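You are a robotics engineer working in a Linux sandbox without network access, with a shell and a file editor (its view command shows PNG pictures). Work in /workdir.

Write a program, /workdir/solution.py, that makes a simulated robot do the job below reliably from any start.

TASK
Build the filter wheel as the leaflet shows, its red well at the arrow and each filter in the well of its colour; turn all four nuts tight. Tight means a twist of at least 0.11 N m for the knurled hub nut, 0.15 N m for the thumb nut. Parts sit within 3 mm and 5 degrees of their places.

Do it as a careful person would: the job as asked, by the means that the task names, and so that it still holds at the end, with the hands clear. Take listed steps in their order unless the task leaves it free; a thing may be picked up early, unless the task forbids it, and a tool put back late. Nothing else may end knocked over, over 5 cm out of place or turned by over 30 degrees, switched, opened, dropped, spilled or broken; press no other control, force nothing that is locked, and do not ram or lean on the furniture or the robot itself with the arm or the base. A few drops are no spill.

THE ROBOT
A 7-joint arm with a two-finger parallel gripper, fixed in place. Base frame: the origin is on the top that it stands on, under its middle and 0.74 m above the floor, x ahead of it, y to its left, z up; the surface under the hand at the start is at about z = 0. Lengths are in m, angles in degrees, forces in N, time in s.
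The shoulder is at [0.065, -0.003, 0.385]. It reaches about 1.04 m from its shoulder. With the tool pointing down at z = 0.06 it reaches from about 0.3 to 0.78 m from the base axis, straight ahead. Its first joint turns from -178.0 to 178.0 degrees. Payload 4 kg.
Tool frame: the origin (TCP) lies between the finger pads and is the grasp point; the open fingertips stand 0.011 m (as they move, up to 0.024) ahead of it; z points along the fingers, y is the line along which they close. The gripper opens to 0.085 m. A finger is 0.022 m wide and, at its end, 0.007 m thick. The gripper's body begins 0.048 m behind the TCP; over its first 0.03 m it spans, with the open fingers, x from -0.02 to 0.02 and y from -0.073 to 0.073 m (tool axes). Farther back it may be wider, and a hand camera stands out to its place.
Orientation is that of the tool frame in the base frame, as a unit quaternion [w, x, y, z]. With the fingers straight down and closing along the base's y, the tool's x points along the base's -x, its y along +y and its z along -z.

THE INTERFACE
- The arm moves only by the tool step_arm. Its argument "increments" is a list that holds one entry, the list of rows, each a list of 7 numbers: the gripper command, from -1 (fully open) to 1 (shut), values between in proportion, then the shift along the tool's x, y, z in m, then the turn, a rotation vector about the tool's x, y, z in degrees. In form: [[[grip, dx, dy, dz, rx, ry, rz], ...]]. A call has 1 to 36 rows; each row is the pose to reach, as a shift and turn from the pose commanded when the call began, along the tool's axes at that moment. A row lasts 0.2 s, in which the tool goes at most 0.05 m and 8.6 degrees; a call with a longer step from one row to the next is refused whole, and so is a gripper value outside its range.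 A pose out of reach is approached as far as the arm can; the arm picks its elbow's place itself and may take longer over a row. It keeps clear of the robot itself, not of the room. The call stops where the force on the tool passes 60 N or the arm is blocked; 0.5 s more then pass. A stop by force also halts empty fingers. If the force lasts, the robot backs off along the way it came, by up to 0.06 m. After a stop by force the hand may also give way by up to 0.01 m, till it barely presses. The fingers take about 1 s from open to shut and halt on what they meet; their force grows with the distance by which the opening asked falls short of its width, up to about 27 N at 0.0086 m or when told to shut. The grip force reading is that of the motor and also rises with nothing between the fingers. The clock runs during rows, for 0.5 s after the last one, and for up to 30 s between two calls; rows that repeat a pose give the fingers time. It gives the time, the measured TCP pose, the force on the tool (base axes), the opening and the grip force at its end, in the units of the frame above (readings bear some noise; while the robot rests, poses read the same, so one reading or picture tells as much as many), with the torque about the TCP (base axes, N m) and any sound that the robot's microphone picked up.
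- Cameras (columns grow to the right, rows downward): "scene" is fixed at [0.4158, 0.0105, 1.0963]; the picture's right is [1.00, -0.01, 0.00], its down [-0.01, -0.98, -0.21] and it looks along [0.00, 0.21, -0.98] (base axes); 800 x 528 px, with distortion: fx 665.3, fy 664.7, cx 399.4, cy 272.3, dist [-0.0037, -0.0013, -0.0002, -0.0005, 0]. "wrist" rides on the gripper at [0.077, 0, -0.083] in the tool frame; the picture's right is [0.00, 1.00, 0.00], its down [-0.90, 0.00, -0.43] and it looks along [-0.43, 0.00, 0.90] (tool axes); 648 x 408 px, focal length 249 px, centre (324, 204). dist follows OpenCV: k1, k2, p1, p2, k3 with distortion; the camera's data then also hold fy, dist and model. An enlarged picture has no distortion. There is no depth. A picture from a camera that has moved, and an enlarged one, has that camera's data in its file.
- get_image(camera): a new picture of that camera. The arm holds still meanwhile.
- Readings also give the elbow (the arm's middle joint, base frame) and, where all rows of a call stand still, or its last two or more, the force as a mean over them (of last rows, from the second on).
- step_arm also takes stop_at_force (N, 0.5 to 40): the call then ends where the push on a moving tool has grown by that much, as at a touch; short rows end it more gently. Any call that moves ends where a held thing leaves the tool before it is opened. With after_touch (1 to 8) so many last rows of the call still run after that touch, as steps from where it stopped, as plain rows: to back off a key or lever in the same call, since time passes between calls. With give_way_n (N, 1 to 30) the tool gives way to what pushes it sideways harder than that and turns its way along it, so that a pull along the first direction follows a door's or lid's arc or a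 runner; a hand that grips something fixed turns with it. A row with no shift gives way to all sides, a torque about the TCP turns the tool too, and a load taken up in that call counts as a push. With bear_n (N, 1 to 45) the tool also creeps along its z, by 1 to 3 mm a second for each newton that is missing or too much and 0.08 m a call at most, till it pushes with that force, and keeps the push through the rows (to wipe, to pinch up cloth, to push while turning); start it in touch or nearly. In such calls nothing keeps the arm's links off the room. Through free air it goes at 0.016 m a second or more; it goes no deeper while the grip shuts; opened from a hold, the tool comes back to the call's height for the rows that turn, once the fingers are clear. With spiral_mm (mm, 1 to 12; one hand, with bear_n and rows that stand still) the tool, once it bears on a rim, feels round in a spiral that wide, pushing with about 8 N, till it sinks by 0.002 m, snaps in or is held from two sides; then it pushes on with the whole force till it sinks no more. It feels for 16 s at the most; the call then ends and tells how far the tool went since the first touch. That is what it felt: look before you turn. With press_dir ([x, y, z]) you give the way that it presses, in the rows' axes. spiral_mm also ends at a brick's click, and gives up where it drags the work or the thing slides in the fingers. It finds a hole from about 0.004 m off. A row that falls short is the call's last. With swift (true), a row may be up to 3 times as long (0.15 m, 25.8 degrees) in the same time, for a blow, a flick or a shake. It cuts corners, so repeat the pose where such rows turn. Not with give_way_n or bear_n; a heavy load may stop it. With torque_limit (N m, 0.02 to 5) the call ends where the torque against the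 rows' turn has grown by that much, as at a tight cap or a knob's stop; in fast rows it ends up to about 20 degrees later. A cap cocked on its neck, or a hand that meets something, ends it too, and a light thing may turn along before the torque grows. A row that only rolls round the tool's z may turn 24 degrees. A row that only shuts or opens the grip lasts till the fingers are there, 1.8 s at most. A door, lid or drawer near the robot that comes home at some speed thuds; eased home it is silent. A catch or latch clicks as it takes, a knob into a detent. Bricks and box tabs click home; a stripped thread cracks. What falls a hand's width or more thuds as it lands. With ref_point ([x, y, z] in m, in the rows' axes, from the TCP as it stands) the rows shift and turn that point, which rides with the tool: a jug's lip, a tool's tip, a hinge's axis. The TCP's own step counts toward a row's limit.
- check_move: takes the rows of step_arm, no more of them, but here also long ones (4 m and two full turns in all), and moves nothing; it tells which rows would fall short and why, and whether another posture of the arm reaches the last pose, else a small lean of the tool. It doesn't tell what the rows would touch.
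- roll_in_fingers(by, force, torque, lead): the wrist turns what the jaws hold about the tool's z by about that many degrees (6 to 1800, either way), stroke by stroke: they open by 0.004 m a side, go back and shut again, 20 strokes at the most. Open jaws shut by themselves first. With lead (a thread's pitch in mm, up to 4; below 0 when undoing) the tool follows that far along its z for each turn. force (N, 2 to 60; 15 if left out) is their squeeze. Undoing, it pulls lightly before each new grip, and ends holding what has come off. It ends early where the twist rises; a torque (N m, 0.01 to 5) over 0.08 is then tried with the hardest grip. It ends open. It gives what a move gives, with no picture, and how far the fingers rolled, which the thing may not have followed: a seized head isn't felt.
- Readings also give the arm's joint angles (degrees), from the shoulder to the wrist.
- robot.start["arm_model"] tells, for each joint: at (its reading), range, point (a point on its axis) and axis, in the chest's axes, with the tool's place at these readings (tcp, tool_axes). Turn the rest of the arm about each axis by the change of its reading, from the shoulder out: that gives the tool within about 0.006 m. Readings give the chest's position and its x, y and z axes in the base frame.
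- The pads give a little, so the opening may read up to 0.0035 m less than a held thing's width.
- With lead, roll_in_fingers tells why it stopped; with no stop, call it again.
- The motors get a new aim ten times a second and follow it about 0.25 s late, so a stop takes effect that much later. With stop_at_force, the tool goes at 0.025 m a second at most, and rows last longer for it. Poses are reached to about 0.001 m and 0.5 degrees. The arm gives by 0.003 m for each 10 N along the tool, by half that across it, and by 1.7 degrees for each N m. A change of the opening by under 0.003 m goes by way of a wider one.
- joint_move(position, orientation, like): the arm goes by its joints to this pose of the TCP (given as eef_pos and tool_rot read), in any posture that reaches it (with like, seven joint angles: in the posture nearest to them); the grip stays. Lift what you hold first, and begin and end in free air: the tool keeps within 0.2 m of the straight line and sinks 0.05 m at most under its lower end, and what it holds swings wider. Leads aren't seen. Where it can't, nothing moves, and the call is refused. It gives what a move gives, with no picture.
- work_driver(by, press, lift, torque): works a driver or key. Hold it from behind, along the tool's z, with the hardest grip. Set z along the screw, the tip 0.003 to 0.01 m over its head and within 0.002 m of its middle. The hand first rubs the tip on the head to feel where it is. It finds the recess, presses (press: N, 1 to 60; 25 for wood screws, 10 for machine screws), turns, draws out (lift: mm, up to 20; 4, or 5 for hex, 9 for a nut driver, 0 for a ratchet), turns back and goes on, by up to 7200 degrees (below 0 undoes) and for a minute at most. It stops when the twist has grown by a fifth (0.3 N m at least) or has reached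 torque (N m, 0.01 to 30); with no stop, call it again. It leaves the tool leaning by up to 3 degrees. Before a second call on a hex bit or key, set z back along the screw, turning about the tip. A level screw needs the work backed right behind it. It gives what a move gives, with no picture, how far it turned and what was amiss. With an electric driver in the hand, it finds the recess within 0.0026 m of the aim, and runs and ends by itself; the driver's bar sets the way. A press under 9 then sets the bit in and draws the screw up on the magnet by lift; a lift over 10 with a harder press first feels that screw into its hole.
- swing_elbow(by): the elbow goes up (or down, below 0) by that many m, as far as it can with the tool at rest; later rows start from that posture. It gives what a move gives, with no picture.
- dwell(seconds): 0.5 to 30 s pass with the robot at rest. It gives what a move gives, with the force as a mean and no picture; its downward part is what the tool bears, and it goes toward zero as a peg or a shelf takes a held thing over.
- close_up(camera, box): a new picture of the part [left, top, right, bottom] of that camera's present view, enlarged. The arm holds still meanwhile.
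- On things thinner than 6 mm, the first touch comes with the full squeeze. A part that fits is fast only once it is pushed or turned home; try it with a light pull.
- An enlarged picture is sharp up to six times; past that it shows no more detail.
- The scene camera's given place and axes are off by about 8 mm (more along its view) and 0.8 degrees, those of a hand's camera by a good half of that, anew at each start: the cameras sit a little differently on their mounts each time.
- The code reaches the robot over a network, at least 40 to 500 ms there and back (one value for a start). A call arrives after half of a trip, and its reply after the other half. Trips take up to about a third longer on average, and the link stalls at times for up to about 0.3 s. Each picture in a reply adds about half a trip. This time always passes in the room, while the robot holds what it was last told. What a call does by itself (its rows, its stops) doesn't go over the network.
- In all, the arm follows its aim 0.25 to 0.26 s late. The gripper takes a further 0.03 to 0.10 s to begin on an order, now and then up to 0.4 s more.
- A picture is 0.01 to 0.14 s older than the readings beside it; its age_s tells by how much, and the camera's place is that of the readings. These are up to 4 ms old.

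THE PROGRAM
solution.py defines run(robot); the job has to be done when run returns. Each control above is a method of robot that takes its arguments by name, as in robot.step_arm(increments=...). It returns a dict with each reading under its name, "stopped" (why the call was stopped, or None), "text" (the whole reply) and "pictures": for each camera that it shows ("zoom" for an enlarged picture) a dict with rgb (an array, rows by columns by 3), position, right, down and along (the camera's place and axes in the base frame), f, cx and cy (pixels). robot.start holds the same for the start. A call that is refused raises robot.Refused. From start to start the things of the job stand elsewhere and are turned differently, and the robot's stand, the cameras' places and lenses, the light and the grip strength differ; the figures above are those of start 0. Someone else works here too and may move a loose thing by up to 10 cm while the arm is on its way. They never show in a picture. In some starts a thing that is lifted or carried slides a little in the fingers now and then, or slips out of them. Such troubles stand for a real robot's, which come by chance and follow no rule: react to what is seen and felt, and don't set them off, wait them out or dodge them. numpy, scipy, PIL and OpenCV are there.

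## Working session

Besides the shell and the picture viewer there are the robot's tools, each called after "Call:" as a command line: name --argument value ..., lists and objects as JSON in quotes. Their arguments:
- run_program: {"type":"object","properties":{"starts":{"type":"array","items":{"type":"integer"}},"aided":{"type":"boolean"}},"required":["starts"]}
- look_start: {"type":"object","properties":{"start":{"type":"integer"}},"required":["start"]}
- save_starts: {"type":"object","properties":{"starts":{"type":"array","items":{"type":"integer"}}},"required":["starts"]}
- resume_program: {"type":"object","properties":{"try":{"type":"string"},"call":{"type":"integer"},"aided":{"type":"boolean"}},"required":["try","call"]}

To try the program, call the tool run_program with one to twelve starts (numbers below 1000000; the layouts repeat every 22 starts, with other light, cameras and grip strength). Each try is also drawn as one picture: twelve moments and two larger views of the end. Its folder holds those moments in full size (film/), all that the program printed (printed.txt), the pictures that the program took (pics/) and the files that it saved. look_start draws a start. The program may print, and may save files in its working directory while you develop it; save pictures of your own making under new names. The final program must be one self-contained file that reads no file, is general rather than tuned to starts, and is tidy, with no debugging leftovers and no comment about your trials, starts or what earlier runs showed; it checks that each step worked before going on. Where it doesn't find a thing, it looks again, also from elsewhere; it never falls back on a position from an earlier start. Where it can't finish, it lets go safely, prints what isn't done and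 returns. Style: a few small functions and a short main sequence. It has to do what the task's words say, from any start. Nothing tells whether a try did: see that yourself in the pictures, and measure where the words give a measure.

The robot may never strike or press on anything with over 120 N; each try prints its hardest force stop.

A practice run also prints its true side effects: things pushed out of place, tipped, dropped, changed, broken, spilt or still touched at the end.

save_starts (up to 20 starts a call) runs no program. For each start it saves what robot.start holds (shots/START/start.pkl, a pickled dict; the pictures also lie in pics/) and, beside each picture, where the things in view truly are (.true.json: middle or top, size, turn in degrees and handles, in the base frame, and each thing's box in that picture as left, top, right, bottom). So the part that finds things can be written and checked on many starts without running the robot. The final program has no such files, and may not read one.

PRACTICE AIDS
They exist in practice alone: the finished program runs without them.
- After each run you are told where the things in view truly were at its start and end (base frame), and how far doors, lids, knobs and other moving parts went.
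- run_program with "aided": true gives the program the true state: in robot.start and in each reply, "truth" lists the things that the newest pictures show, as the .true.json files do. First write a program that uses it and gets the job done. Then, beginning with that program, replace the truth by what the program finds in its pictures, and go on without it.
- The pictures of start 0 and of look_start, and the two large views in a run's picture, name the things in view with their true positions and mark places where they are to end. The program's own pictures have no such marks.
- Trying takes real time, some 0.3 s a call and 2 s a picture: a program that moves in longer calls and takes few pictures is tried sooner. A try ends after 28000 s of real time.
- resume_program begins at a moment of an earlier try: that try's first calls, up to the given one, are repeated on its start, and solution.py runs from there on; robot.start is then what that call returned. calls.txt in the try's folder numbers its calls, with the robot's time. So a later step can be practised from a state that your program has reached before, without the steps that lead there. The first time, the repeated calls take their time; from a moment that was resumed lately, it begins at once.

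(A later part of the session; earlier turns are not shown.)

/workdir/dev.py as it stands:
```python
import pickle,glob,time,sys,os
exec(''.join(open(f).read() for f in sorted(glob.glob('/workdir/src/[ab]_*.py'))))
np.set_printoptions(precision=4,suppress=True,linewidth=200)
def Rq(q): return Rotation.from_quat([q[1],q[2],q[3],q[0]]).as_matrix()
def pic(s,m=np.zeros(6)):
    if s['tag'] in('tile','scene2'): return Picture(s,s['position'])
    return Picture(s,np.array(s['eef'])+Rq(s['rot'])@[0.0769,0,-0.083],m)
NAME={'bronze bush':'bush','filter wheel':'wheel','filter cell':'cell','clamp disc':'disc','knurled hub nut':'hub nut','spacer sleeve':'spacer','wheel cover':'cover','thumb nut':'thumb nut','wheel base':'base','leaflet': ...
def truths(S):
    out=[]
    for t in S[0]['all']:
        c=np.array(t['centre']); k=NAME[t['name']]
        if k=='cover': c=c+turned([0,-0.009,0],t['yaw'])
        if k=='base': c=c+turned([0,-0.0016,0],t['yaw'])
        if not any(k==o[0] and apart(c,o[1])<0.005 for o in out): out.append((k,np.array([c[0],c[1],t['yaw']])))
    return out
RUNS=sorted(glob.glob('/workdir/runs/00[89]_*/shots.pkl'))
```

```bash
cd /workdir && cat src/d_table.py
```

```text
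# ------------------------------------------------------------------ the table: what is where, and ways round it

ABOVE_POSTS = 0.088
WALL = 0.145    # the hand stays within this far behind the leaflet's foot, which leaves room for the forearm


def solid(point, radius, height, half=(0, 0), yaw=0):
    """An upright block with round corners that stands on the table."""
    return [point[0], point[1], yaw, half[0], half[1], radius, height]


def solids_of(thing):
    radius, height = footprint(thing)
    found = [solid(thing.pose, radius, thing.floor + height)]
    if thing.kind == 'cover':
        middle, small = placed(np.array([COVER_MIDDLE, SENSOR]), thing.pose)
        found += [solid(small, 16.4 * MM, 13.4 * MM), solid(middle, 0, COVER_PLATE, COVER_HALF, thing.pose[2])]
    return found


def within(point, pose, middle, half):
    """Whether a point is over a rectangle that is given in the frame of a pose."""
    return np.all(np.abs(turned((point - pose) * [1, 1, 0], -pose[2]) - middle)[:2] < half)


class Table:
    """What is known of the work place."""

    def __init__(self):
        self.base = self.leaflet = None
        self.things = []    # the loose parts
        self.fitted = []    # the tops of the parts on the base, in its frame

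    def floor(self, point):
        """The height of what a small part would rest on at this point."""
        covers = self.candidates('cover', None)[:1]
        return COVER_PLATE * any(within(point, cover.pose, COVER_MIDDLE, COVER_HALF) for cover in covers)

    def in_work_area(self, point):
        return within(point, np.r_[self.base[:2], self.leaflet[2]], 0, [0.42, 0.28])

    def solids(self, without=None):
        """All obstacles but the leaflet. Of the thing left out, only a cover's small ring counts."""
        found = [solid([0.008, 0.05], 0, 0.1, (0.11, 0.172)), solid(SHOULDER, 0.05, 0.45), solid([-0.03, 0.16], 0.04, 1),
                 solid(placed(BASE_MIDDLE, self.base), 0, BASE_TOP, BASE_HALF + MM, self.base[2]),
                 solid(self.base, 64 * MM, 72 * MM)] + [solid(post, 12 * MM, 72 * MM) for post in placed(POSTS, self.base)]
        for thing in self.things:
            found += solids_of(thing)[1:2] if thing is without else solids_of(thing)
        return np.array(found)

    def room(self, points, solids):
        """The least distance from these points to an obstacle."""
        points = points.reshape(-1, 3)
        offset = points[:, None, :2] - solids[:, :2]
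        local = np.stack([(offset * unit(solids[:, 2] + turn)[:, :2]).sum(-1) for turn in (0, 90)], -1)
        excess = np.abs(local) - solids[:, 3:5]
        beside = np.linalg.norm(np.maximum(excess, 0), axis=-1) + np.minimum(excess.max(-1), 0) - solids[:, 5]
        x, y, z = turned(points - self.leaflet * [1, 1, 0], -self.leaflet[2]).T
        lean = np.radians(BOARD_LEAN)
        board = np.max([np.abs(x) - BOARD_WIDTH / 2, z * np.sin(lean) - y * np.cos(lean), z - 0.26], 0)
        return min(np.maximum(beside, points[:, 2:] - solids[:, 6]).min(),
                   (board - np.minimum(z / 8, 0.01)).min(), (WALL - y).min())

    def room_for(self, poses, shape, without=None):
        """The same for a shape that rides with the tool, through these poses."""
        points = np.array([pose.point + shape @ pose.axes.T for pose in poses])
        return self.room(points, self.solids(without)) if points[..., 2].min() > 0 else -1.0

    def is_loose(self, picture, thing):
        """False for what only looks like a loose part: a drawing on the leaflet or a part of the model."""
        top = picture.project(thing.foot + UP * footprint(thing)[1])
        return not (within(thing.pose, self.base, BASE_MIDDLE, BASE_HALF) or behind_board(picture, self.leaflet, thing.pose)
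                    or any(apart(picture.on_level(top, point[2]), placed(point, self.base)) < 0.012 for point in self.fitted))

    def update(self, found):
        """Takes new sightings in the place of older ones at the same spots, unless these were much clearer."""
        found = [new for new in distinct(found) if not any(
            covers(old, new) and rank(old) > rank(new) + 0.1 and old.kind != new.kind for old in self.things)]
        self.things = found + [old for old in self.things if not any(
            apart(old.pose, new.pose) < (0.02 if old.kind == new.kind else 0.015) for new in found)]
        return found

    def candidates(self, kind, colour):
        return sorted((thing for thing in self.things if thing.kind == kind and colour in (None, thing.colour)),
                      key=lambda thing: -thing.score)


def route(arm, table, goal):
    """Waypoints to a goal in free air: straight if that is clear, else higher or nearer to the robot."""
    shape = arm.shape()
    here, there = arm.polar, goal.polar
    options = [[goal]]
    for height in (max(here[2], there[2]), ABOVE_POSTS + 0.05, 0.2, 0.32):
        options.append([arm.aim.at_height(height), goal.at_height(height), goal])
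        for radius in (0.45, 0.33):
            inner = [Pose.from_polar(radius, end[1], height, np.clip(end[3], -150, 150), 0) for end in (here, there)]
            options += [inner + [goal], [arm.aim.at_height(height)] + inner + [goal.at_height(height), goal]]
    wanted = min(0.012, table.room_for([arm.pose, goal], shape) - 2 * MM)
    for waypoints in options:
        poses = arm.steps(waypoints, 0.015)
        turning_back = next((i for i, pose in enumerate(poses) if pose.in_reach()), 0)
        if all(pose.in_reach() for pose in poses[turning_back:]) and table.room_for(poses, shape) > wanted:
            return waypoints
    return None


def travel(arm, table, goal):
    waypoints = route(arm, table, goal)
    if waypoints is None:
        raise Setback('no clear way there')
    arm.move(*waypoints)


def first_possible(arm, table, plans):
    """Of (cost, poses) pairs, the cheapest whose poses the arm can get to and run through; and the way there."""
    for _, poses in sorted(plans, key=lambda plan: plan[0])[:40]:
        waypoints = route(arm, table, poses[0])
        if waypoints and arm.can_follow(waypoints + poses[1:]):
            return poses, waypoints
    raise Setback('the arm finds no way to get there')


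def viewpoint(point, heading, tilt, distance, off_centre=12):
    """The tool pose that has a point this far from the camera, a little above the picture's middle."""
    sight = Pose(point, heading, tilt - CAMERA_PITCH + off_centre).axes[:, 2]
    return Pose(point - distance * sight - Pose(point, heading, tilt).axes @ CAMERA, heading, tilt)


def aim_camera(arm, table, point, distance, heading=None):
    """Brings the hand camera over a point, with the tool as upright and as near to this heading as it can be."""
    azimuth, shape, plans = bearing(point - SHOULDER), hand_points(FULL_OPENING), []
    for turn in range(-150, 151, 30):
        for tilt in (0, -12, 12, -24, 24, -36, 36, 48):
            for extra in (0, 0.05):
                pose = viewpoint(point, azimuth + turn, tilt, distance + extra)
                if pose.point[2] > 0.07 and pose.in_reach() and table.room_for([pose], shape) > 0.02:
                    swing = abs(turn - wrap((azimuth if heading is None else heading) - azimuth))
                    plans.append((abs(tilt) + swing / 10 + extra * 200, [pose]))
    if not arm.held:
        arm.opening = FULL_OPENING
    arm.move(*first_possible(arm, table, plans)[1])
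    arm.raise_elbow()


def park(arm, azimuth):
    """Draws the hand up and in, and swings it to this azimuth."""
    radius, here, height, turn, _ = arm.polar
    turn = np.clip(turn, -150, 150)
    arm.go_toward([[min(radius, 0.6), here, max(height, 0.22), turn, 0], [0.36, here, 0.3, turn, 0], [0.36, azimuth, 0.3, 0, 0]], 0.04)


def loose_parts(table, picture, middle, half, sought):
    """The upright parts in a square of the table; and the sought kind however it lies, unless it stands in the middle."""
    things = distinct(thing for thing in find_parts(picture, middle, half) if table.is_loose(picture, thing))
    if sought and KINDS[sought.kind].leans and not any(
            is_like(thing, sought) and thing.score > 0.5 and apart(thing.pose, middle) < 0.02 for thing in things):
        spots = likely_spots(picture, middle, half, colours_of(sought), [thing for thing in things if thing.score > 0.65])
        guesses = [Thing(sought.kind, spot, sought.colour, 0, 90, table.floor(spot)) for spot in spots]
        rests = [resting_pose(picture, guess, 13 * MM) for guess in [g for g in guesses if table.is_loose(picture, g)][:6]]
        things += [thing for thing in rests if thing.score > 0.45]
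    return things


def survey(arm, table, sought=None):
    """Looks for loose parts with the scene camera, tile by tile."""
    tiles = [(left, top, left + 300, top + 198) for top in (0, 165, 330) for left in (0, 250, 500)]
    table.update([thing for tile in tiles for thing in loose_parts(table, arm.scene_picture(tile), table.base, 0.68, sought)])


def glance(arm, table, point, half, sought):
    """Looks for loose parts round a point with the hand camera."""
    return table.update(loose_parts(table, arm.wrist_picture(), point, half, sought))


def get_bearings(arm, table):
    """Finds the base and the leaflet, and calibrates both cameras on the base."""
    for azimuth in (-85, -45, -120):
        park(arm, azimuth)
        overview = arm.scene_picture()
        rough = find_base(overview, SHOULDER + [0.3, 0.1, 0], 0.7)
        if rough is not None:
            leaflet, score = find_leaflet(overview, rough)
            if score > 0.5:
                break
    else:
        raise Setback('the base or the leaflet is not in sight')
    table.base, table.leaflet = rough, leaflet
    survey(arm, table)
    azimuth, pictures = bearing(rough - SHOULDER), []
    for turn, tilt, distance, aside in ((0, 0, 0.33, 0), (0, 28, 0.27, 0), (-120, 0, 0.25, 0.04), (-40, 0, 0.22, -0.04),
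                                        (110, 0, 0.23, 0.04), (0, -20, 0.27, 0)):
        pose = viewpoint(table.base * [1, 1, 0] + aside * unit(azimuth + turn + 90), azimuth + turn, tilt, distance, 8)
        if pose.in_reach() and route(arm, table, pose):
            travel(arm, table, pose)
            pictures.append(arm.wrist_picture(BASE_VIEW))
            if len(pictures) == 1:
                seen = find_base(pictures[0], table.base, 0.3)
                if seen is None:
                    raise Setback('the hand camera does not see the base')
                table.base = seen
    arm.mount, table.base, arm.level, agreement = calibrate(pictures, table.base)
    arm.note(arm.reply)
    log('calibration', arm.mount * 1e3, table.base, arm.level, agreement, len(pictures))
    if agreement < 0.7:
        raise Setback('the views of the base disagree')
    arm.scene_shift = (table.base - rough) * [1, 1, 0]
    table.leaflet = leaflet + arm.scene_shift
    for thing in table.things:
        thing.pose = thing.pose + arm.scene_shift
```

```bash
cd /workdir && cat src/e_task.py; cat src/z_debug.py; cat drops.py; cat ed.py
```

```text
# ------------------------------------------------------------------ picking up and setting down

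SPARE_OPENING = 10 * MM
TILTS = (0, -8, 10, -16, 20, -24, 30, -30, -36, -42, 40, 48, 54)


def grip_width(thing, heading):
    """A lying part is gripped by its round side, by its ends, or askew."""
    kind, skew = KINDS[thing.kind], np.radians(heading - thing.pose[2]) * (thing.lean % 180 > 0)
    return (kind.grip[0] * abs(np.cos(skew)) + (kind.height + 1) * abs(np.sin(skew))) * MM


def righting(thing, heading, tilt):
    """The change of tilt that takes a part so gripped to its next rest on the way to upright; 0 if there is none."""
    if thing.lean == 180:
        turn = 90 if tilt < 0 else -90
    else:
        along = np.cos(np.radians(heading - thing.pose[2]))
        turn = thing.lean * np.sign(along) * (abs(along) > 0.99)
    return turn if min(TILTS) <= tilt + turn <= max(TILTS) else 0


def grasp_pose(thing, heading, tilt):
    """The tool pose whose pads meet the part's sides, with the fingertips just clear of what lies below."""
    sine, cosine, along = np.sin(np.radians(tilt)), np.cos(np.radians(tilt)), Pose(UP, heading, tilt).axes[:, 2]
    if thing.lean % 180:
        depth = (thing.middle[2] - thing.floor - 1.5 * MM - 11 * MM * abs(sine)) / cosine
        tips = thing.middle + min(depth, 5 * MM) * along
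    else:
        clear = 1.3 if thing.lean else 3 if tilt and thing.kind == 'cell' else KINDS[thing.kind].grip[1]
        tips = thing.foot + MM * (clear * UP + 11 * (abs(sine) * UP + sine * cosine * unit(heading)))
    return Pose(tips - tip_ahead(grip_width(thing, heading)) * along, heading, tilt)


def grasp_room(table, thing, pose):
    """The room in mm that the hand has on its way down to a grip, and as it closes."""
    sweep, width = [above(pose, height) for height in (0.06, 0.04, 0.02, 0.01, 0)], grip_width(thing, pose.heading)
    if not all(step.in_reach() for step in sweep):
        return -np.inf
    return min(table.room_for(sweep, hand_points(width + SPARE_OPENING), thing),
               table.room_for([pose], hand_points(width), thing)) / MM


def grasp_poses(thing):
    """Grips to choose from, each with a cost for being rough: askew, or with the part off the middle of the pads."""
    azimuth = bearing(thing.pose - SHOULDER)
    for tilt in TILTS:
        if thing.lean % 180:
            headings = thing.pose[2] + np.arange(4) * 90
        else:
            headings = span(azimuth, 150 if tilt == 0 else 120 if thing.lean else 60, 10)
        yield from ((0, grasp_pose(thing, heading, tilt)) for heading in headings)
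        if tilt in (0, -16, 20, 40) and KINDS[thing.kind].leans:
            for heading in thing.pose[2] + np.arange(20) * 18:
                for shift in (-6 * MM, 0, 6 * MM):
                    yield 45, grasp_pose(thing, heading, tilt).shifted(shift * unit(heading))


def grasp_plans(table, thing, tried):
    """Ways to grip a part, with their costs.

    Best is one with room to spare and not tried before: upright for an upright part, else one that can right it.
    """
    plans = []
    for roughness, pose in grasp_poses(thing):
        final_turn = wrap(pose.heading - thing.pose[2] + table.base[2] - bearing(table.base - SHOULDER))
        room = grasp_room(table, thing, pose)
        if room < -2 or thing.kind in KEYED and not pose.tilt and abs(final_turn) > 140:
            continue
        change = righting(thing, pose.heading, pose.tilt)
        if change:
            cost = abs(pose.tilt + change / 2 - 9) + 5 * (pose.tilt > 0) - 60
        else:
            cost = 30 * (pose.tilt != 0) + abs(pose.tilt) / 2
        repeats = sum(abs(wrap(2 * (pose.heading - heading))) < 50 for heading in tried)
        cost += roughness + abs(pose.polar[3]) / 30 + 15 * repeats - 8 * min(room, 3) - min(room, 12)
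        plans.append((cost, [above(pose, 0.06), pose]))
    return plans


def enlarged(arm, kind, foot):
    half = 0.075 if kind in KEYED else (KINDS[kind].radius + 10) * MM
    return arm.wrist_zoom(foot + UP * KINDS[kind].height * MM, half)


def inspect(arm, kind, foot, yaw, sideways=3.2):
    """Takes an enlarged picture of a part, and compares it with the place where it should be."""
    seen = sight(enlarged(arm, kind, foot), kind, foot, yaw, sideways)
    log('  sight', kind, np.array([seen.ahead, seen.aside, seen.turn, seen.pitch]), seen.score)
    return seen


def measure(arm, table, thing):
    """Corrects a part's pose from an enlarged picture. Tells whether that shows the part."""
    thing.floor = table.floor(thing.pose) if thing.kind != 'cover' else 0
    picture = enlarged(arm, thing.kind, thing.foot)
    if KINDS[thing.kind].leans:
        rest = resting_pose(picture, thing, 9 * MM)
        thing.pose, thing.lean = rest.pose, rest.lean
        if rest.lean:
            return rest.score > 0.4
    seen = sight(picture, thing.kind, thing.foot, thing.pose[2])
    log('  sight', thing.kind, np.array([seen.ahead, seen.aside, seen.turn, seen.pitch]), seen.score)
    thing.pose = thing.pose + seen.change
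    return seen.score > 0.3


def confirm(arm, table, guess):
    """Looks at a sighting from close by. Gives the part with its exact pose, or None if it isn't there."""
    plans = grasp_plans(table, guess, ())
    heading = min(plans, key=lambda plan: plan[0])[1][1].heading if plans else None
    try:
        aim_camera(arm, table, guess.foot + UP * footprint(guess)[1], 0.23 if guess.kind in KEYED else 0.19, heading)
    finally:
        table.things.remove(guess)
    for thing in sorted(glance(arm, table, guess.pose, 0.16, guess), key=lambda thing: apart(thing.pose, guess.pose)):
        if is_like(thing, guess) and apart(thing.pose, guess.pose) < 0.03:
            if measure(arm, table, thing):
                log('located', thing.kind, thing.colour, (guess.pose - thing.pose) * [1e3, 1e3, 1], thing.pose * [1e3, 1e3, 1], thing.score, 'lean', thing.lean, 'floor', thing.floor, true_state(arm, thing))
                return thing
            table.things.remove(thing)
    log('NOT THERE', guess)
    return None


def looks(arm, table, sought):
    """Ever wider searches, one after each yield: round the hand, by the scene camera, then patch by patch."""
    yield
    below, azimuth = arm.pose.point * [1, 1, 0], bearing(table.base - SHOULDER)
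    rows = ((0.3, (35, 70, 0, -35)), (0.14, (-20, 40)), (0.55, (-35, -12, 10, 35, 55)), (0.78, (10, -5, -25)))
    patches = [Pose.from_polar(radius, azimuth + side, 0, 0, 0).point for radius, sides in rows for side in sides]
    for patch in [below, None] + patches + [None]:
        log('SEARCH', patch)
        try:
            if patch is None:
                park(arm, -85)
                survey(arm, table, sought)
            else:
                aim_camera(arm, table, patch, 0.34)
                glance(arm, table, patch, 0.24, sought)
        except Setback:
            continue
        yield


def locate(arm, table, sought):
    """Finds a loose part and measures its pose from close by."""
    for _ in looks(arm, table, sought):
        for _ in range(4):
            for guess in table.candidates(sought.kind, sought.colour)[:1]:
                try:
                    thing = confirm(arm, table, guess)
                except Setback as trouble:
                    log('CANNOT LOOK', guess, trouble)
                    continue
                if thing:
                    return thing
    raise Unfinished('it is nowhere to be found')


def inspect_held(arm):
    return inspect(arm, arm.held.thing.kind, arm.foot(), arm.pose.heading + arm.held.yaw, 0.8)


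def still_held(arm):
    return abs(arm.width - arm.held.width) < 3 * MM


def holding(arm, thing, pose):
    """Describes the part that the fingers have just closed on. One gripped askew has turned to fit them."""
    turn, width = righting(thing, pose.heading, pose.tilt), grip_width(thing, pose.heading) - MM
    righted = replace(thing, lean=thing.lean - abs(turn))
    offset = (thing.middle - arm.pose.point) @ arm.axes * [1, 0, 1]
    offset -= (righted.middle - righted.foot) @ Pose(UP, 0, pose.tilt + turn).axes
    yaw = 180 * (turn < 0) if turn else thing.pose[2] - arm.pose.heading
    if thing.lean % 180 and not turn and 9 * MM < arm.width < width:
        width = arm.width
    return Held(righted, offset, yaw, pose.tilt + turn, width)


def pick(arm, table, thing, tried):
    """Grips a part and lifts it."""
    arm.opening = KINDS[thing.kind].grip[0] * MM + SPARE_OPENING
    (start, pose), waypoints = first_possible(arm, table, grasp_plans(table, thing, tried))
    arm.opening = grip_width(thing, pose.heading) + SPARE_OPENING
    arm.move(*waypoints, above(pose, 0.03 if thing.lean else footprint(thing)[1] + (10 - KINDS[thing.kind].grip[1]) * MM))
    if not (thing.lean or inspect(arm, thing.kind, thing.foot, thing.pose[2]).agrees(2.5)):
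        raise Setback('it is no longer where it was seen')
    tried.append(pose.heading)
    if arm.feel(pose, 5, 4 * MM) and arm.pose.point[2] > pose.point[2] + 2 * MM:
        raise Setback('the fingers met something')
    if np.linalg.norm(arm.pose.point - pose.point) > 1.2 * MM:
        arm.move(pose)
    arm.set_fingers(0)
    arm.held = holding(arm, thing, pose)
    log('picked', pose.polar, 'err', (arm.pose.point - pose.point) * 1e3, 'width', arm.width, 'to', arm.held.tilt, arm.held.thing.lean, 'off', arm.held.offset * 1e3, 'room', grasp_room(table, thing, pose))
    if not thing.lean and pose.tilt == 0 and abs(arm.held.offset[0]) < 3 * MM:
        arm.held.mark = inspect_held(arm)
    if not still_held(arm) or arm.held.mark and not arm.held.mark.agrees(4):
        arm.held = None
        raise Setback('the fingers missed it')
    tried.pop()
    table.things.remove(thing)
    arm.move(start)


def can_right(table, thing):
    """Whether the hand has room for a grip that takes a tumbled part nearer to upright."""
    return any(righting(thing, heading, tilt) and grasp_room(table, thing, grasp_pose(thing, heading, tilt)) > 6
               for heading, tilt in ((thing.pose[2], -36), (thing.pose[2] + 180, 54)))


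def free_spots(table, wanted, radius):
    """Spots for a part of this radius that the upright tool reaches, with their costs: roomy and near is best."""
    spots = [Pose.from_polar(distance, azimuth, 0, 0, 0).point for distance in np.arange(0.33, 0.7, 0.03)
             for azimuth in span(bearing(table.base - SHOULDER), 80, 4)]
    solids = table.solids()
    rooms = [(table.room(spot, solids) - radius, spot) for spot in spots if table.in_work_area(spot)]
    return sorted(((apart(spot, wanted) - 12 * min(room, 0.025), spot) for room, spot in rooms if room > 4 * MM),
                  key=lambda pair: pair[0])


def set_down(arm, table):
    """Puts the held part on a free spot where it is handy for the next grip, and lets go."""
    held, shape, plans = arm.held, arm.shape(), []
    wanted = (arm.foot() + table.base) / 2 if held.tilt > 0 and not held.thing.lean else arm.foot()
    lift = MM - min((shape - held.offset) @ Pose(UP, 0, held.tilt).axes[2])
    for cost, spot in free_spots(table, wanted, max(footprint(held.thing)[0], 0.015)):
        for turn in span(0, 120 if held.thing.lean or abs(held.tilt) > 30 else 30, 30):
            pose = held.pose_for(spot + UP * lift, bearing(spot - SHOULDER) + turn)
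            after = replace(held.thing, pose=spot + UP * (pose.heading + held.yaw), floor=0)
            if pose.in_reach() and above(pose, 0.05).in_reach():
                room = table.room_for([pose], shape)
                if room > 4 * MM and (not after.lean or can_right(table, after)):
                    plans.append((cost - 12 * min(room, 0.025) + abs(turn) / 1000, [above(pose, 0.05), pose]))
        if len(plans) > 60:
            break
    (start, pose), waypoints = first_possible(arm, table, plans)
    arm.move(*waypoints, above(pose, 0.015))
    touched = arm.feel(pose.shifted(-8 * MM * UP), 4, 1.5 * MM)
    log('set down', pose.polar, touched, arm.foot(), 'lift', lift)
    let_go(arm, table)
    arm.move(start)


def let_go(arm, table):
    """Opens the fingers, and notes that the part is now loose below them."""
    held, pose = arm.held, np.r_[arm.foot()[:2], arm.pose.heading + arm.held.yaw]
    table.things.append(replace(held.thing, pose=pose, score=1.2, floor=0))
    arm.held = None
    arm.set_fingers(held.width + SPARE_OPENING)


def fetch(arm, table, step, tried):
    """Gets a part upright into the upright hand; a tumbled or far one takes several grips."""
    for _ in range(6):
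        pick(arm, table, locate(arm, table, step), tried)
        if arm.held.mark:
            return
        set_down(arm, table)
    raise Setback('no upright grip')


# ------------------------------------------------------------------ building

@dataclass(frozen=True, eq=False)
class Step:
    """One part's way into the model, in the base's frame."""
    kind: str
    place: np.ndarray
    entry: float            # the height of its foot where it meets the post or the well
    stop: float             # where it comes to rest by itself
    seat: float             # where it is in the end
    colour: str = None
    torque: float = 0.0     # N m, the twist at which a nut is tight

    @property
    def name(self):
        return f'{self.colour} {self.kind}' if self.colour else self.kind


def leaflet_steps():
    spindle, spindle_top, post_top = np.zeros(3), 69.3 * MM, 68 * MM
    return [Step('bush', spindle, spindle_top, BASE_TOP, BASE_TOP),
            Step('wheel', spindle, spindle_top, WHEEL_SEAT, WHEEL_SEAT),
            *(Step('cell', well_place(colour), 37.5 * MM, 31 * MM, 31 * MM, colour) for colour in CELL_COLOURS),
            Step('disc', spindle, spindle_top, 46 * MM, 46 * MM),
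            Step('hub nut', spindle, spindle_top, 65.5 * MM, 59.5 * MM, torque=0.11),
            *(Step('spacer', post, post_top, BASE_TOP, BASE_TOP) for post in POSTS),
            Step('cover', spindle, 71.5 * MM, 53.4 * MM, 53.4 * MM),
            *(Step('thumb nut', post, post_top, 64 * MM, 57.5 * MM, torque=0.15) for post in POSTS)]


def placing_heading(arm, table, step):
    """A keyed part sets the heading; else the fingers close round the wheel, clear of the neighbours."""
    azimuth = bearing(placed(step.place, table.base) - SHOULDER)
    if step.kind in KEYED:
        return table.base[2] - arm.held.yaw
    if step.kind in ('cell', 'spacer'):
        outward = table.base[2] + bearing(step.place)
        return outward if abs(wrap(outward - azimuth)) < 90 else outward + 180
    return azimuth


def measure_base(arm, table, heading):
    """Looks at the base from over its spindle and updates its pose. Gives the picture."""
    for height in (0.15, 0.24, 0.3):
        travel(arm, table, Pose(table.base * [1, 1, 0] + UP * height, heading))
        picture = arm.wrist_picture(BASE_VIEW)
        pose = refine_base(picture, table.base)
        if pose is None:
            rough = find_base(picture, table.base, 0.3, table.base[2])
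            pose = None if rough is None else refine_base(picture, rough)
        if pose is not None:
            moved, table.base = apart(pose, table.base), pose
            if moved < 0.01:
                return picture
    raise Setback('the base is not where it was')


def wheel_turn(picture, table):
    """By how much the mounted wheel's red well is off the arrow."""
    wells = joined(ring(well_place(colour) + UP * (WHEEL_SEAT + 9.3 * MM), 19.3 * MM) for colour in WELL_ANGLES)
    pose, _ = best_of(lambda poses: picture.edge_score(*edges_at(wells, poses)),
                      [table.base[0]], [table.base[1]], span(table.base[2], 12, 0.25))
    log('  wheel', pose[2] - table.base[2], _)
    return pose[2] - table.base[2]


def check_grip(arm):
    """Makes sure that the part sits in the fingers as it was gripped, and notes its exact yaw."""
    if not still_held(arm):
        raise Setback('it slipped out of the fingers')
    seen, mark = inspect_held(arm), arm.held.mark
    if not seen.agrees(5) or abs(seen.ahead - mark.ahead) > 1.0 or abs(seen.pitch - mark.pitch) > 2.5:
        raise Setback('it slid in the fingers')
    arm.held.yaw += seen.turn


def lower_onto(arm, step):
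    """Lowers the held part by feel till it rests. Tells whether that is as deep as it should go.

    The loose wheel tips under a cell, so a cell is lowered to its depth and not pressed home.
    """
    lowest = step.stop - (0.8 if step.kind == 'cell' else 4) * MM
    legs = ((max(step.entry - 6 * MM, lowest), 5, MM), (step.stop + 4 * MM, 7, 3 * MM), (lowest, 5, MM))
    for attempt in range(3):
        if attempt:
            arm.work_in()
        touched = any(arm.feel(arm.aim.shifted(UP * (height - arm.foot()[2])), force, pace)
                      for height, force, pace in legs if arm.foot()[2] > height + MM)
        log('  touch', touched, (arm.foot()[2] - step.stop) * 1e3, arm.reply['contact_force'])
        if not still_held(arm):
            raise Setback('it slipped out of the fingers')
        if arm.foot()[2] < step.stop + (1.6 if step.torque else 2.5) * MM:
            return touched or step.kind == 'cell' or arm.reply['contact_force'][2] > 4
    return False


def tighten(arm, step):
    """Runs a nut down its thread till the twist rises past the step's torque, then makes sure with harder strokes."""
    rolled = 0
    for _ in range(6):
        reply = arm.note(arm.order('roll_in_fingers', by=1800, torque=1.4 * step.torque, lead=1.0))
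        rolled += reply['fingers rolled']
        log('  roll', reply['fingers rolled'], reply['stopped'], arm.pose.point, arm.polar[3], reply.get('sound'))
        if reply['stopped']:
            break
    if 'torque asked' not in (reply['stopped'] or '') or rolled < 0.6 * 360 * (step.stop - step.seat) / MM:
        raise Unfinished('the nut did not run down and come tight')
    for _ in range(3):
        reply = arm.note(arm.order('roll_in_fingers', by=45, torque=2 * step.torque, lead=1.0))
        log('  more', reply['fingers rolled'], reply['stopped'], reply.get('sound'), test_torque(arm, step))


def is_seated(arm, table, step):
    """Whether the hand camera shows the part in its place, from where it is or from a second side."""
    foot = placed(step.place, table.base) + UP * step.seat
    if inspect(arm, step.kind, foot, table.base[2]).agrees(3):
        return True
    measure_base(arm, table, arm.polar[1] - np.copysign(60, arm.polar[3]))
    foot = placed(step.place, table.base) + UP * step.seat
    aim_camera(arm, table, foot, 0.22, arm.pose.heading)
    return inspect(arm, step.kind, foot, table.base[2]).agrees(3.5)


def put_in(arm, table, step):
    """Takes the held part to its place, seats it and lets go."""
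    for _ in range(2):
        picture = measure_base(arm, table, placing_heading(arm, table, step))
        place = placed(turned(step.place, wheel_turn(picture, table)) if step.kind == 'cell' else step.place, table.base)
        arm.move(arm.held.pose_for(place + UP * ABOVE_POSTS, placing_heading(arm, table, step)))
        check_grip(arm)
        arm.move(arm.held.pose_for(place + UP * (step.entry + 4 * MM), placing_heading(arm, table, step)))
        log('  over', (arm.foot() - place)[:2] * 1e3, wrap(arm.pose.heading - placing_heading(arm, table, step)))
        if lower_onto(arm, step):
            break
        arm.withdraw(0.14)
    else:
        raise Setback('it does not go in')
    arm.held = None
    if step.torque:
        tighten(arm, step)
    arm.set_fingers((KINDS[step.kind].grip[0] + 6) * MM)
    arm.withdraw(0.14)


def true_wheel(arm, table):
    """Turns the mounted wheel by its hub till its red well is at the arrow."""
    heading = bearing(table.base - SHOULDER)
    arm.opening = KINDS['wheel'].grip[0] * MM + 7 * MM
    for _ in range(3):
        off = wheel_turn(measure_base(arm, table, heading), table)
        if abs(off) < 1.6:
            return
        pose = grasp_pose(Thing('wheel', table.base, 'black', 1), heading, 0).shifted(UP * WHEEL_SEAT)
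        arm.move(above(pose, 0.04))
        if not arm.feel(pose, 5, 3 * MM):
            arm.set_fingers(0)
            arm.move(Pose(arm.aim.point, arm.aim.heading - off))
            arm.set_fingers(KINDS['wheel'].grip[0] * MM + 7 * MM)
        arm.withdraw(0.14)


def recover(arm, table):
    """Brings the hand back up into free air, empty."""
    if arm.held:
        arm.set_fingers(0)
        if not still_held(arm):
            let_go(arm, table)
    elif arm.pose.point[2] < 0.1:
        arm.set_fingers(max(arm.width + 6 * MM, arm.opening))
    if arm.pose.point[2] < 0.1 or abs(arm.polar[3]) > 160:
        arm.withdraw(0.12)
    if arm.held:
        set_down(arm, table)


def carry_out(arm, table, step):
    tried = []
    for _ in range(12):
        try:
            recover(arm, table)
            if step.kind == 'disc':
                true_wheel(arm, table)
            fetch(arm, table, step, tried)
            put_in(arm, table, step)
            if is_seated(arm, table, step):
                table.fitted.append(step.place + UP * (step.seat + KINDS[step.kind].height * MM))
                log('DONE', step.name, arm.reply['t'], clock())
                return
            print(f'{step.name}: not in its place')
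        except Setback as trouble:
            print(f'{step.name}: {trouble}', arm.reply['t'], arm.pose.point, arm.width)
            if DEBUG:
                arm.scene_picture()
                arm.wrist_picture((0, 0, 648, 408))
    raise Unfinished('it failed again and again')


def run(robot):
    arm, table, steps = Arm(robot), Table(), leaflet_steps()
    try:
        get_bearings(arm, table)
        while steps:
            carry_out(arm, table, steps[0])
            steps.pop(0)
        print('The filter wheel is built.')
    except (Setback, Unfinished) as trouble:
        print(f'Stopped at the {steps[0].name}: {trouble}. Not done:', ', '.join(step.name for step in steps))
    try:
        recover(arm, table)
        if DEBUG:
            wheel_turn(measure_base(arm, table, arm.polar[1]), table)
        park(arm, -20)
    except Setback as trouble:
        print(f'The hand could not be parked: {trouble}.')



import time
np.set_printoptions(precision=3, suppress=True, linewidth=200)
DEBUG = True
_t0 = time.time()
_count = [0, 0]


def clock():
    return f'real {time.time() - _t0:.0f} cpu {time.process_time():.0f}'


def log(*a):
    with open('log.txt', 'a') as f:
        print(f'[{_count[0]}/{_count[1] - 1}]', *[round(float(x), 4) if isinstance(x, (float, np.floating)) else x for x in a], file=f)


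_print = print


def print(*a, **k):
    if 'file' not in k:
        log('>>>', *a)
    _print(*a, **k)


_order = Arm.order


def _counted(self, control, **arguments):
    _count[0] += 1
    _count[1] += control == 'close_up'
    reply = _order(self, control, **arguments)
    for text in reply['text'].split('\n'):
        if any(word in text for word in ('sound', 'thud', 'click', 'crack')):
            log('  HEARD', text[:160])
    if control != 'roll_in_fingers' and reply.get('stopped') and 'asked' not in reply['stopped']:
        log('  STOP', reply['stopped'][:200], reply['width'])
    return reply


Arm.order = _counted


def test_torque(arm, step):
    return [t['yaw'] for t in arm.reply.get('truth') or [] if 'nut' in t['name'] and apart(t['centre'], arm.pose.point) < 0.01]


def true_state(arm, thing):
    truth = arm.reply.get('truth') or []
    near = sorted(truth, key=lambda t: apart(t['centre'], thing.pose))[:1]
    return ''.join(f"TRUE {t['name']} {t['centre']} tilt {t['tilt']} yaw {t['yaw']}" for t in near)


_fetch, _drops = fetch, {'n': 0, 'rng': None}


def fetch(arm, table, step, tried):
    _fetch(arm, table, step, tried)
    if _drops['rng'] is None:
        _drops['rng'] = np.random.default_rng(int(abs(table.base[0]) * 1e7) % 100000)
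    rng = _drops['rng']
    chance = {'bush': 0.4, 'cell': 0.17, 'hub nut': 0.5, 'spacer': 0.33, 'thumb nut': 0.4}.get(step.kind, 0)
    if _drops.get(id(step)) or rng.random() > chance:
        return
    _drops[id(step)] = 1
    spot = arm.foot() * [1, 1, 0]
    plans = [(rng.random(), [Pose(spot + UP * (0.065 if tilt > 30 else 0.085), bearing(spot - SHOULDER) + turn, tilt)])
             for turn in np.arange(-120, 121, 30) for tilt in (48, 20, -25)]
    plans = [p for p in plans if p[1][0].in_reach() and table.room_for(p[1], arm.shape()) > 0.015]
    if not plans:
        return
    arm.move(*first_possible(arm, table, plans)[1])
    log('DROP', step.name, arm.pose.point, arm.pose.tilt)
    let_go(arm, table)
    raise Setback('TEST DROP')
def sub(path, old, new, count=1):
    s=open(path).read()
    assert s.count(old)>=1, (path, old[:60])
    assert count!=1 or s.count(old)==1, (path, old[:60], s.count(old))
    open(path,'w').write(s.replace(old,new))
def between(path, start, end, new):
    s=open(path).read()
    i=s.index(start); j=s.index(end,i) if end else len(s)
    open(path,'w').write(s[:i]+new+s[j:])
A,B,C,D,E,Z=[f'/workdir/src/{n}.py' for n in 'a_model b_vision c_arm d_table e_task z_debug'.split()]
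```

```bash
cd /workdir && ls runs | tail -30; cat pv2.py rp.py; grep -n "hub nut\|touch\|roll\|DROP" runs/021_start220/log.txt | sed -n 1,120p
```

```text
016_start114
017_start200
017_start201
017_start202
017_start203
017_start204
017_start205
017_start206
017_start207
017_start208
017_start209
017_start211
017_start212
018_start104
019_start100
019_start104
020_start100
020_start104
021_start220
021_start221
021_start222
021_start223
021_start224
021_start225
021_start226
021_start227
021_start228
021_start229
021_start230
021_start231
import sys,glob
from PIL import Image,ImageDraw
cols=int(sys.argv[1]); W=int(sys.argv[2]); H=W*408//648
sel=[]
for a in sys.argv[3:]:
    d,idx=a.split(':')
    F=sorted(glob.glob(f'/workdir/runs/*{d}/pics/*_zoom.png')) if '_' not in d else sorted(glob.glob(f'/workdir/runs/{d}/pics/*_zoom.png'))
    for t in idx.split(','):
        r=range(int(t.split('-')[0]),int(t.split('-')[1])+1) if '-' in t[1:] else [int(t)]
        sel+=[(d,n,F[n]) for n in r if n<len(F)]
im=Image.new('RGB',(W*cols,H*((len(sel)+cols-1)//cols)))
for i,(d,n,f) in enumerate(sel):
    p=Image.open(f).convert('RGB').resize((W,H),Image.LANCZOS); ImageDraw.Draw(p).text((3,3),f'{d[-3:]} {n}',fill=(255,0,255),font_size=16); im.paste(p,((i%cols)*W,(i//cols)*H))
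im.save('/workdir/v/a.png')
exec(open('/workdir/dev.py').read())
import json,re
from PIL import Image
def load(run):
    d=glob.glob(f'/workdir/runs/{run}')[0]
    l=[x for x in open(d+'/log.txt') if 'calibration' in x][-1].split('calibration')[1]
    v=[float(x) for x in re.findall(r'-?\d+\.?\d*(?:e-?\d+)?',l)]
    mount=np.array(v[:6])*1e-3; base=np.array(v[6:9]); level=v[9]
    F=sorted(glob.glob(d+'/pics/*_zoom.png'))
    def P(i):
        raw=json.load(open(F[i][:-3]+'json')); raw['rgb']=np.array(Image.open(F[i]).convert('RGB'))
        if raw['position'][2]>0.8: return Picture(raw,np.array(raw['position']))
        p=Picture(raw,np.array(raw['position'])-UP*level,mount)
        c,s=np.cos(np.radians(25.5)),np.sin(np.radians(25.5))
        p.tool=p.given[1]@np.array([[0,-c,-s],[1,0,0],[0,-s,c]]).T
        p.tcp=p.given[0]-p.tool@np.array([0.0769,0,-0.083])
        return p
    P.n=len(F); P.base=base; P.F=F; P.d=d
    return P
def draw(p,edges,k=2,matched=None):
    im=cv2.resize(np.uint8(p.rgb),None,fx=k,fy=k,interpolation=cv2.INTER_CUBIC)
    for i,q in enumerate(p.project(edges[0])):
        cv2.circle(im,tuple(np.int32(np.clip((q+0.5)*k*4-2,-1e5,1e5)).tolist()),4,(0,255,0) if matched is None or matched[i] else (255,0,255),-1,cv2.LINE_AA,2)
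    return im
def show(ims,cols,name='a'):
    ims=list(ims)
    while len(ims)%cols: ims.append(0*ims[0])
    Image.fromarray(np.vstack([np.hstack(ims[i:i+cols]) for i in range(0,len(ims),cols)])).save(f'/workdir/v/{name}.png')
11:[41/20]   touch True 0.1 [-0.3, 0.3, 0.9]
22:[63/27]   touch True 0.4008 [0.4, -0.4, -1.6]
35:[84/34]   touch False -0.0008 [-0.4, 0.1, 0.5]
48:[105/41]   touch False -0.3025 [-0.5, 1.1, 1.2]
61:[126/48]   touch False -0.601 [0.1, -1.0, 1.8]
74:[147/55]   touch False -0.8001 [-1.0, -0.9, 2.5]
94:[182/68]   touch False -0.598 [-0.1, 0.1, 1.4]
107:[203/75]   touch False -0.5003 [0.1, 0.8, -0.1]
120:[227/83]   touch True 0.4995 [0.0, 0.3, 0.8]
123:[234/86]   rest hub nut [0.318 0.461 0.   ] [(0, 175, 1.03), (90, 68, 0.39)]
124:[234/86]   sight hub nut [-0.105 -0.171  0.     0.   ] 0.7397
125:[234/86] located hub nut red [0.903 1.362 0.   ] [318.064 460.417   0.   ] 0.841 lean 0 floor 0.0 TRUE knurled hub nut [0.318, 0.461, 0.006] tilt 0 yaw -104.0
126:[237/87]   sight hub nut [-0.425  0.514  0.     0.   ] 0.549
128:[240/88]   sight hub nut [-1.272  0.24   0.     0.   ] 0.605
129:[243/88] DROP hub nut [0.318 0.462 0.085] 20.2551
130:[244/88] >>> hub nut: TEST DROP 436.9 [0.318 0.462 0.085] 0.0354
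131:[252/92]   rest hub nut [0.334 0.457 0.   ] [(0, 170, 1.01), (90, 64, 0.39)]
132:[252/92]   sight hub nut [ 0.562 -0.149  0.     0.   ] 0.5224
133:[252/92] located hub nut red [ -8.112   0.213 -89.711] [334.527 456.667   0.   ] 0.8843 lean 0 floor 0.0 TRUE knurled hub nut [0.334, 0.457, 0.006] tilt 180 yaw -73.0
134:[255/93]   sight hub nut [0.426 0.303 0.    0.   ] 0.4082
136:[258/94]   sight hub nut [-0.849  0.142  0.     0.   ] 0.4827
138:[263/96]   sight hub nut [-0.649  0.083  0.     0.   ] 0.5223
140:[265/96]   touch True 3.5014 [0.6, 0.2, 0.1]
143:[266/96]   touch False -7.0985 [-0.3, -0.3, 0.1]
145:[271/98]   sight hub nut [-0.879 -0.195  0.     0.   ] 0.4138
147:[274/98]   touch False -3.9986 [0.9, -0.2, 0.1]
148:[275/98] >>> hub nut: it does not go in 485.1 [0.351 0.289 0.139] 0.0261
150:[287/102]   rest hub nut [0.397 0.129 0.   ] [(0, 181, 1.09), (90, 69, 0.38)]
151:[287/102]   sight hub nut [ 0.206 -0.304  0.     0.   ] 0.4941
152:[287/102] located hub nut red [ -0.14    0.21  -37.999] [397.107 129.018   0.   ] 0.8986 lean 0 floor 0.0 
153:[290/103]   sight hub nut [0.169 0.284 0.    0.   ] 0.426
155:[293/104]   sight hub nut [-0.917  0.129  0.     0.   ] 0.5232
157:[298/106]   sight hub nut [-0.807 -0.009  0.     0.   ] 0.3344
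159:[301/106]   touch False -2.5024 [0.2, 0.2, 0.2]
161:[306/108]   sight hub nut [-0.753 -0.112  0.     0.   ] 0.3267
163:[309/108]   touch False -4.0024 [1.0, 1.0, -0.6]
164:[310/108] >>> hub nut: it does not go in 533.6 [0.351 0.289 0.139] 0.0263
166:[322/112]   rest hub nut [0.398 0.127 0.   ] [(0, 173, 1.04), (90, 68, 0.37)]
167:[322/112]   sight hub nut [ 0.143 -0.054  0.     0.   ] 0.5015
168:[322/112] located hub nut red [ 0.255  0.699 -0.113] [398.206 127.626   0.   ] 0.8319 lean 0 floor 0.0 TRUE knurled hub nut [0.398, 0.128, 0.006] tilt 180 yaw -110.0
169:[325/113]   sight hub nut [0.479 0.264 0.    0.   ] 0.4541
171:[328/114]   sight hub nut [-0.723  0.112  0.     0.   ] 0.5089
173:[333/116]   sight hub nut [-0.997  0.09   0.     0.   ] 0.4811
175:[336/116]   touch False -4.1 [0.3, 0.6, 0.0]
177:[341/118]   sight hub nut [-0.137 -0.325  0.     0.   ] 0.3591
179:[343/118]   touch True 3.4976 [0.0, -0.3, 0.4]
182:[344/118]   touch False -8.0982 [-0.6, 0.7, 1.7]
183:[345/118] >>> hub nut: it does not go in 587.4 [0.349 0.289 0.14 ] 0.0255
185:[357/122]   rest hub nut [0.191 0.336 0.   ] [(0, 174, 1.03), (90, 67, 0.39)]
186:[357/122]   sight hub nut [-0.179 -0.336  0.     0.   ] 0.4685
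187:[357/122] located hub nut red [ 0.051  1.101 48.144] [190.696 335.646   0.   ] 0.8859 lean 0 floor 0.0 TRUE knurled hub nut [0.191, 0.336, 0.006] tilt 180 yaw -57.0
188:[360/123]   sight hub nut [0.465 0.686 0.    0.   ] 0.44
190:[363/124]   sight hub nut [-0.404  0.078  0.     0.   ] 0.4815
192:[368/126]   sight hub nut [-0.049  0.063  0.     0.   ] 0.3197
194:[371/126]   touch False -4.5013 [-2.3, -0.6, 0.9]
196:[376/128]   sight hub nut [0.075 0.052 0.    0.   ] 0.4877
198:[378/128]   touch True 3.899 [0.0, -0.2, 0.7]
201:[379/128]   touch False -5.0954 [0.0, -0.2, 0.4]
202:[380/128] >>> hub nut: it does not go in 639.3 [0.35 0.29 0.14] 0.0242
204:[392/132]   rest hub nut [0.201 0.363 0.   ] [(0, 174, 1.03), (90, 65, 0.37)]
205:[392/132]   sight hub nut [-0.118 -0.309  0.     0.   ] 0.4546
206:[392/132] located hub nut red [-0.246  2.019  0.254] [201.177 361.778   0.   ] 0.8615 lean 0 floor 0.0 
207:[395/133]   sight hub nut [0.884 0.412 0.    0.   ] 0.4929
209:[398/134]   sight hub nut [ 0.535 -0.207  0.     0.   ] 0.4149
211:[403/136]   sight hub nut [ 0.394 -0.385  0.     0.   ] 0.3537
213:[405/136]   touch True 2.9995 [0.6, 0.6, -0.3]
215:[406/136]   touch False -8.3007 [-1.3, 1.8, 8.6]
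216:[407/136]   roll 940.0 None [0.351 0.289 0.083] -220.056 None
217:[408/136]   roll 900.0 None [0.35  0.289 0.084] -220.5535 None
218:[409/136]   roll 900.0 None [0.351 0.289 0.085] -220.3259 None
219:[410/136]   roll 900.0 None [0.349 0.289 0.086] -220.6587 None
220:[411/136]   roll 900.0 None [0.352 0.289 0.088] -220.6606 None
221:[412/136]   roll 720.0 None [0.351 0.289 0.089] -220.5499 None
222:[412/136] >>> Stopped at the hub nut: the nut did not run down and come tight. Not done: hub nut, spacer, spacer, spacer, cover, thumb nut, thumb nut, thumb nut
```

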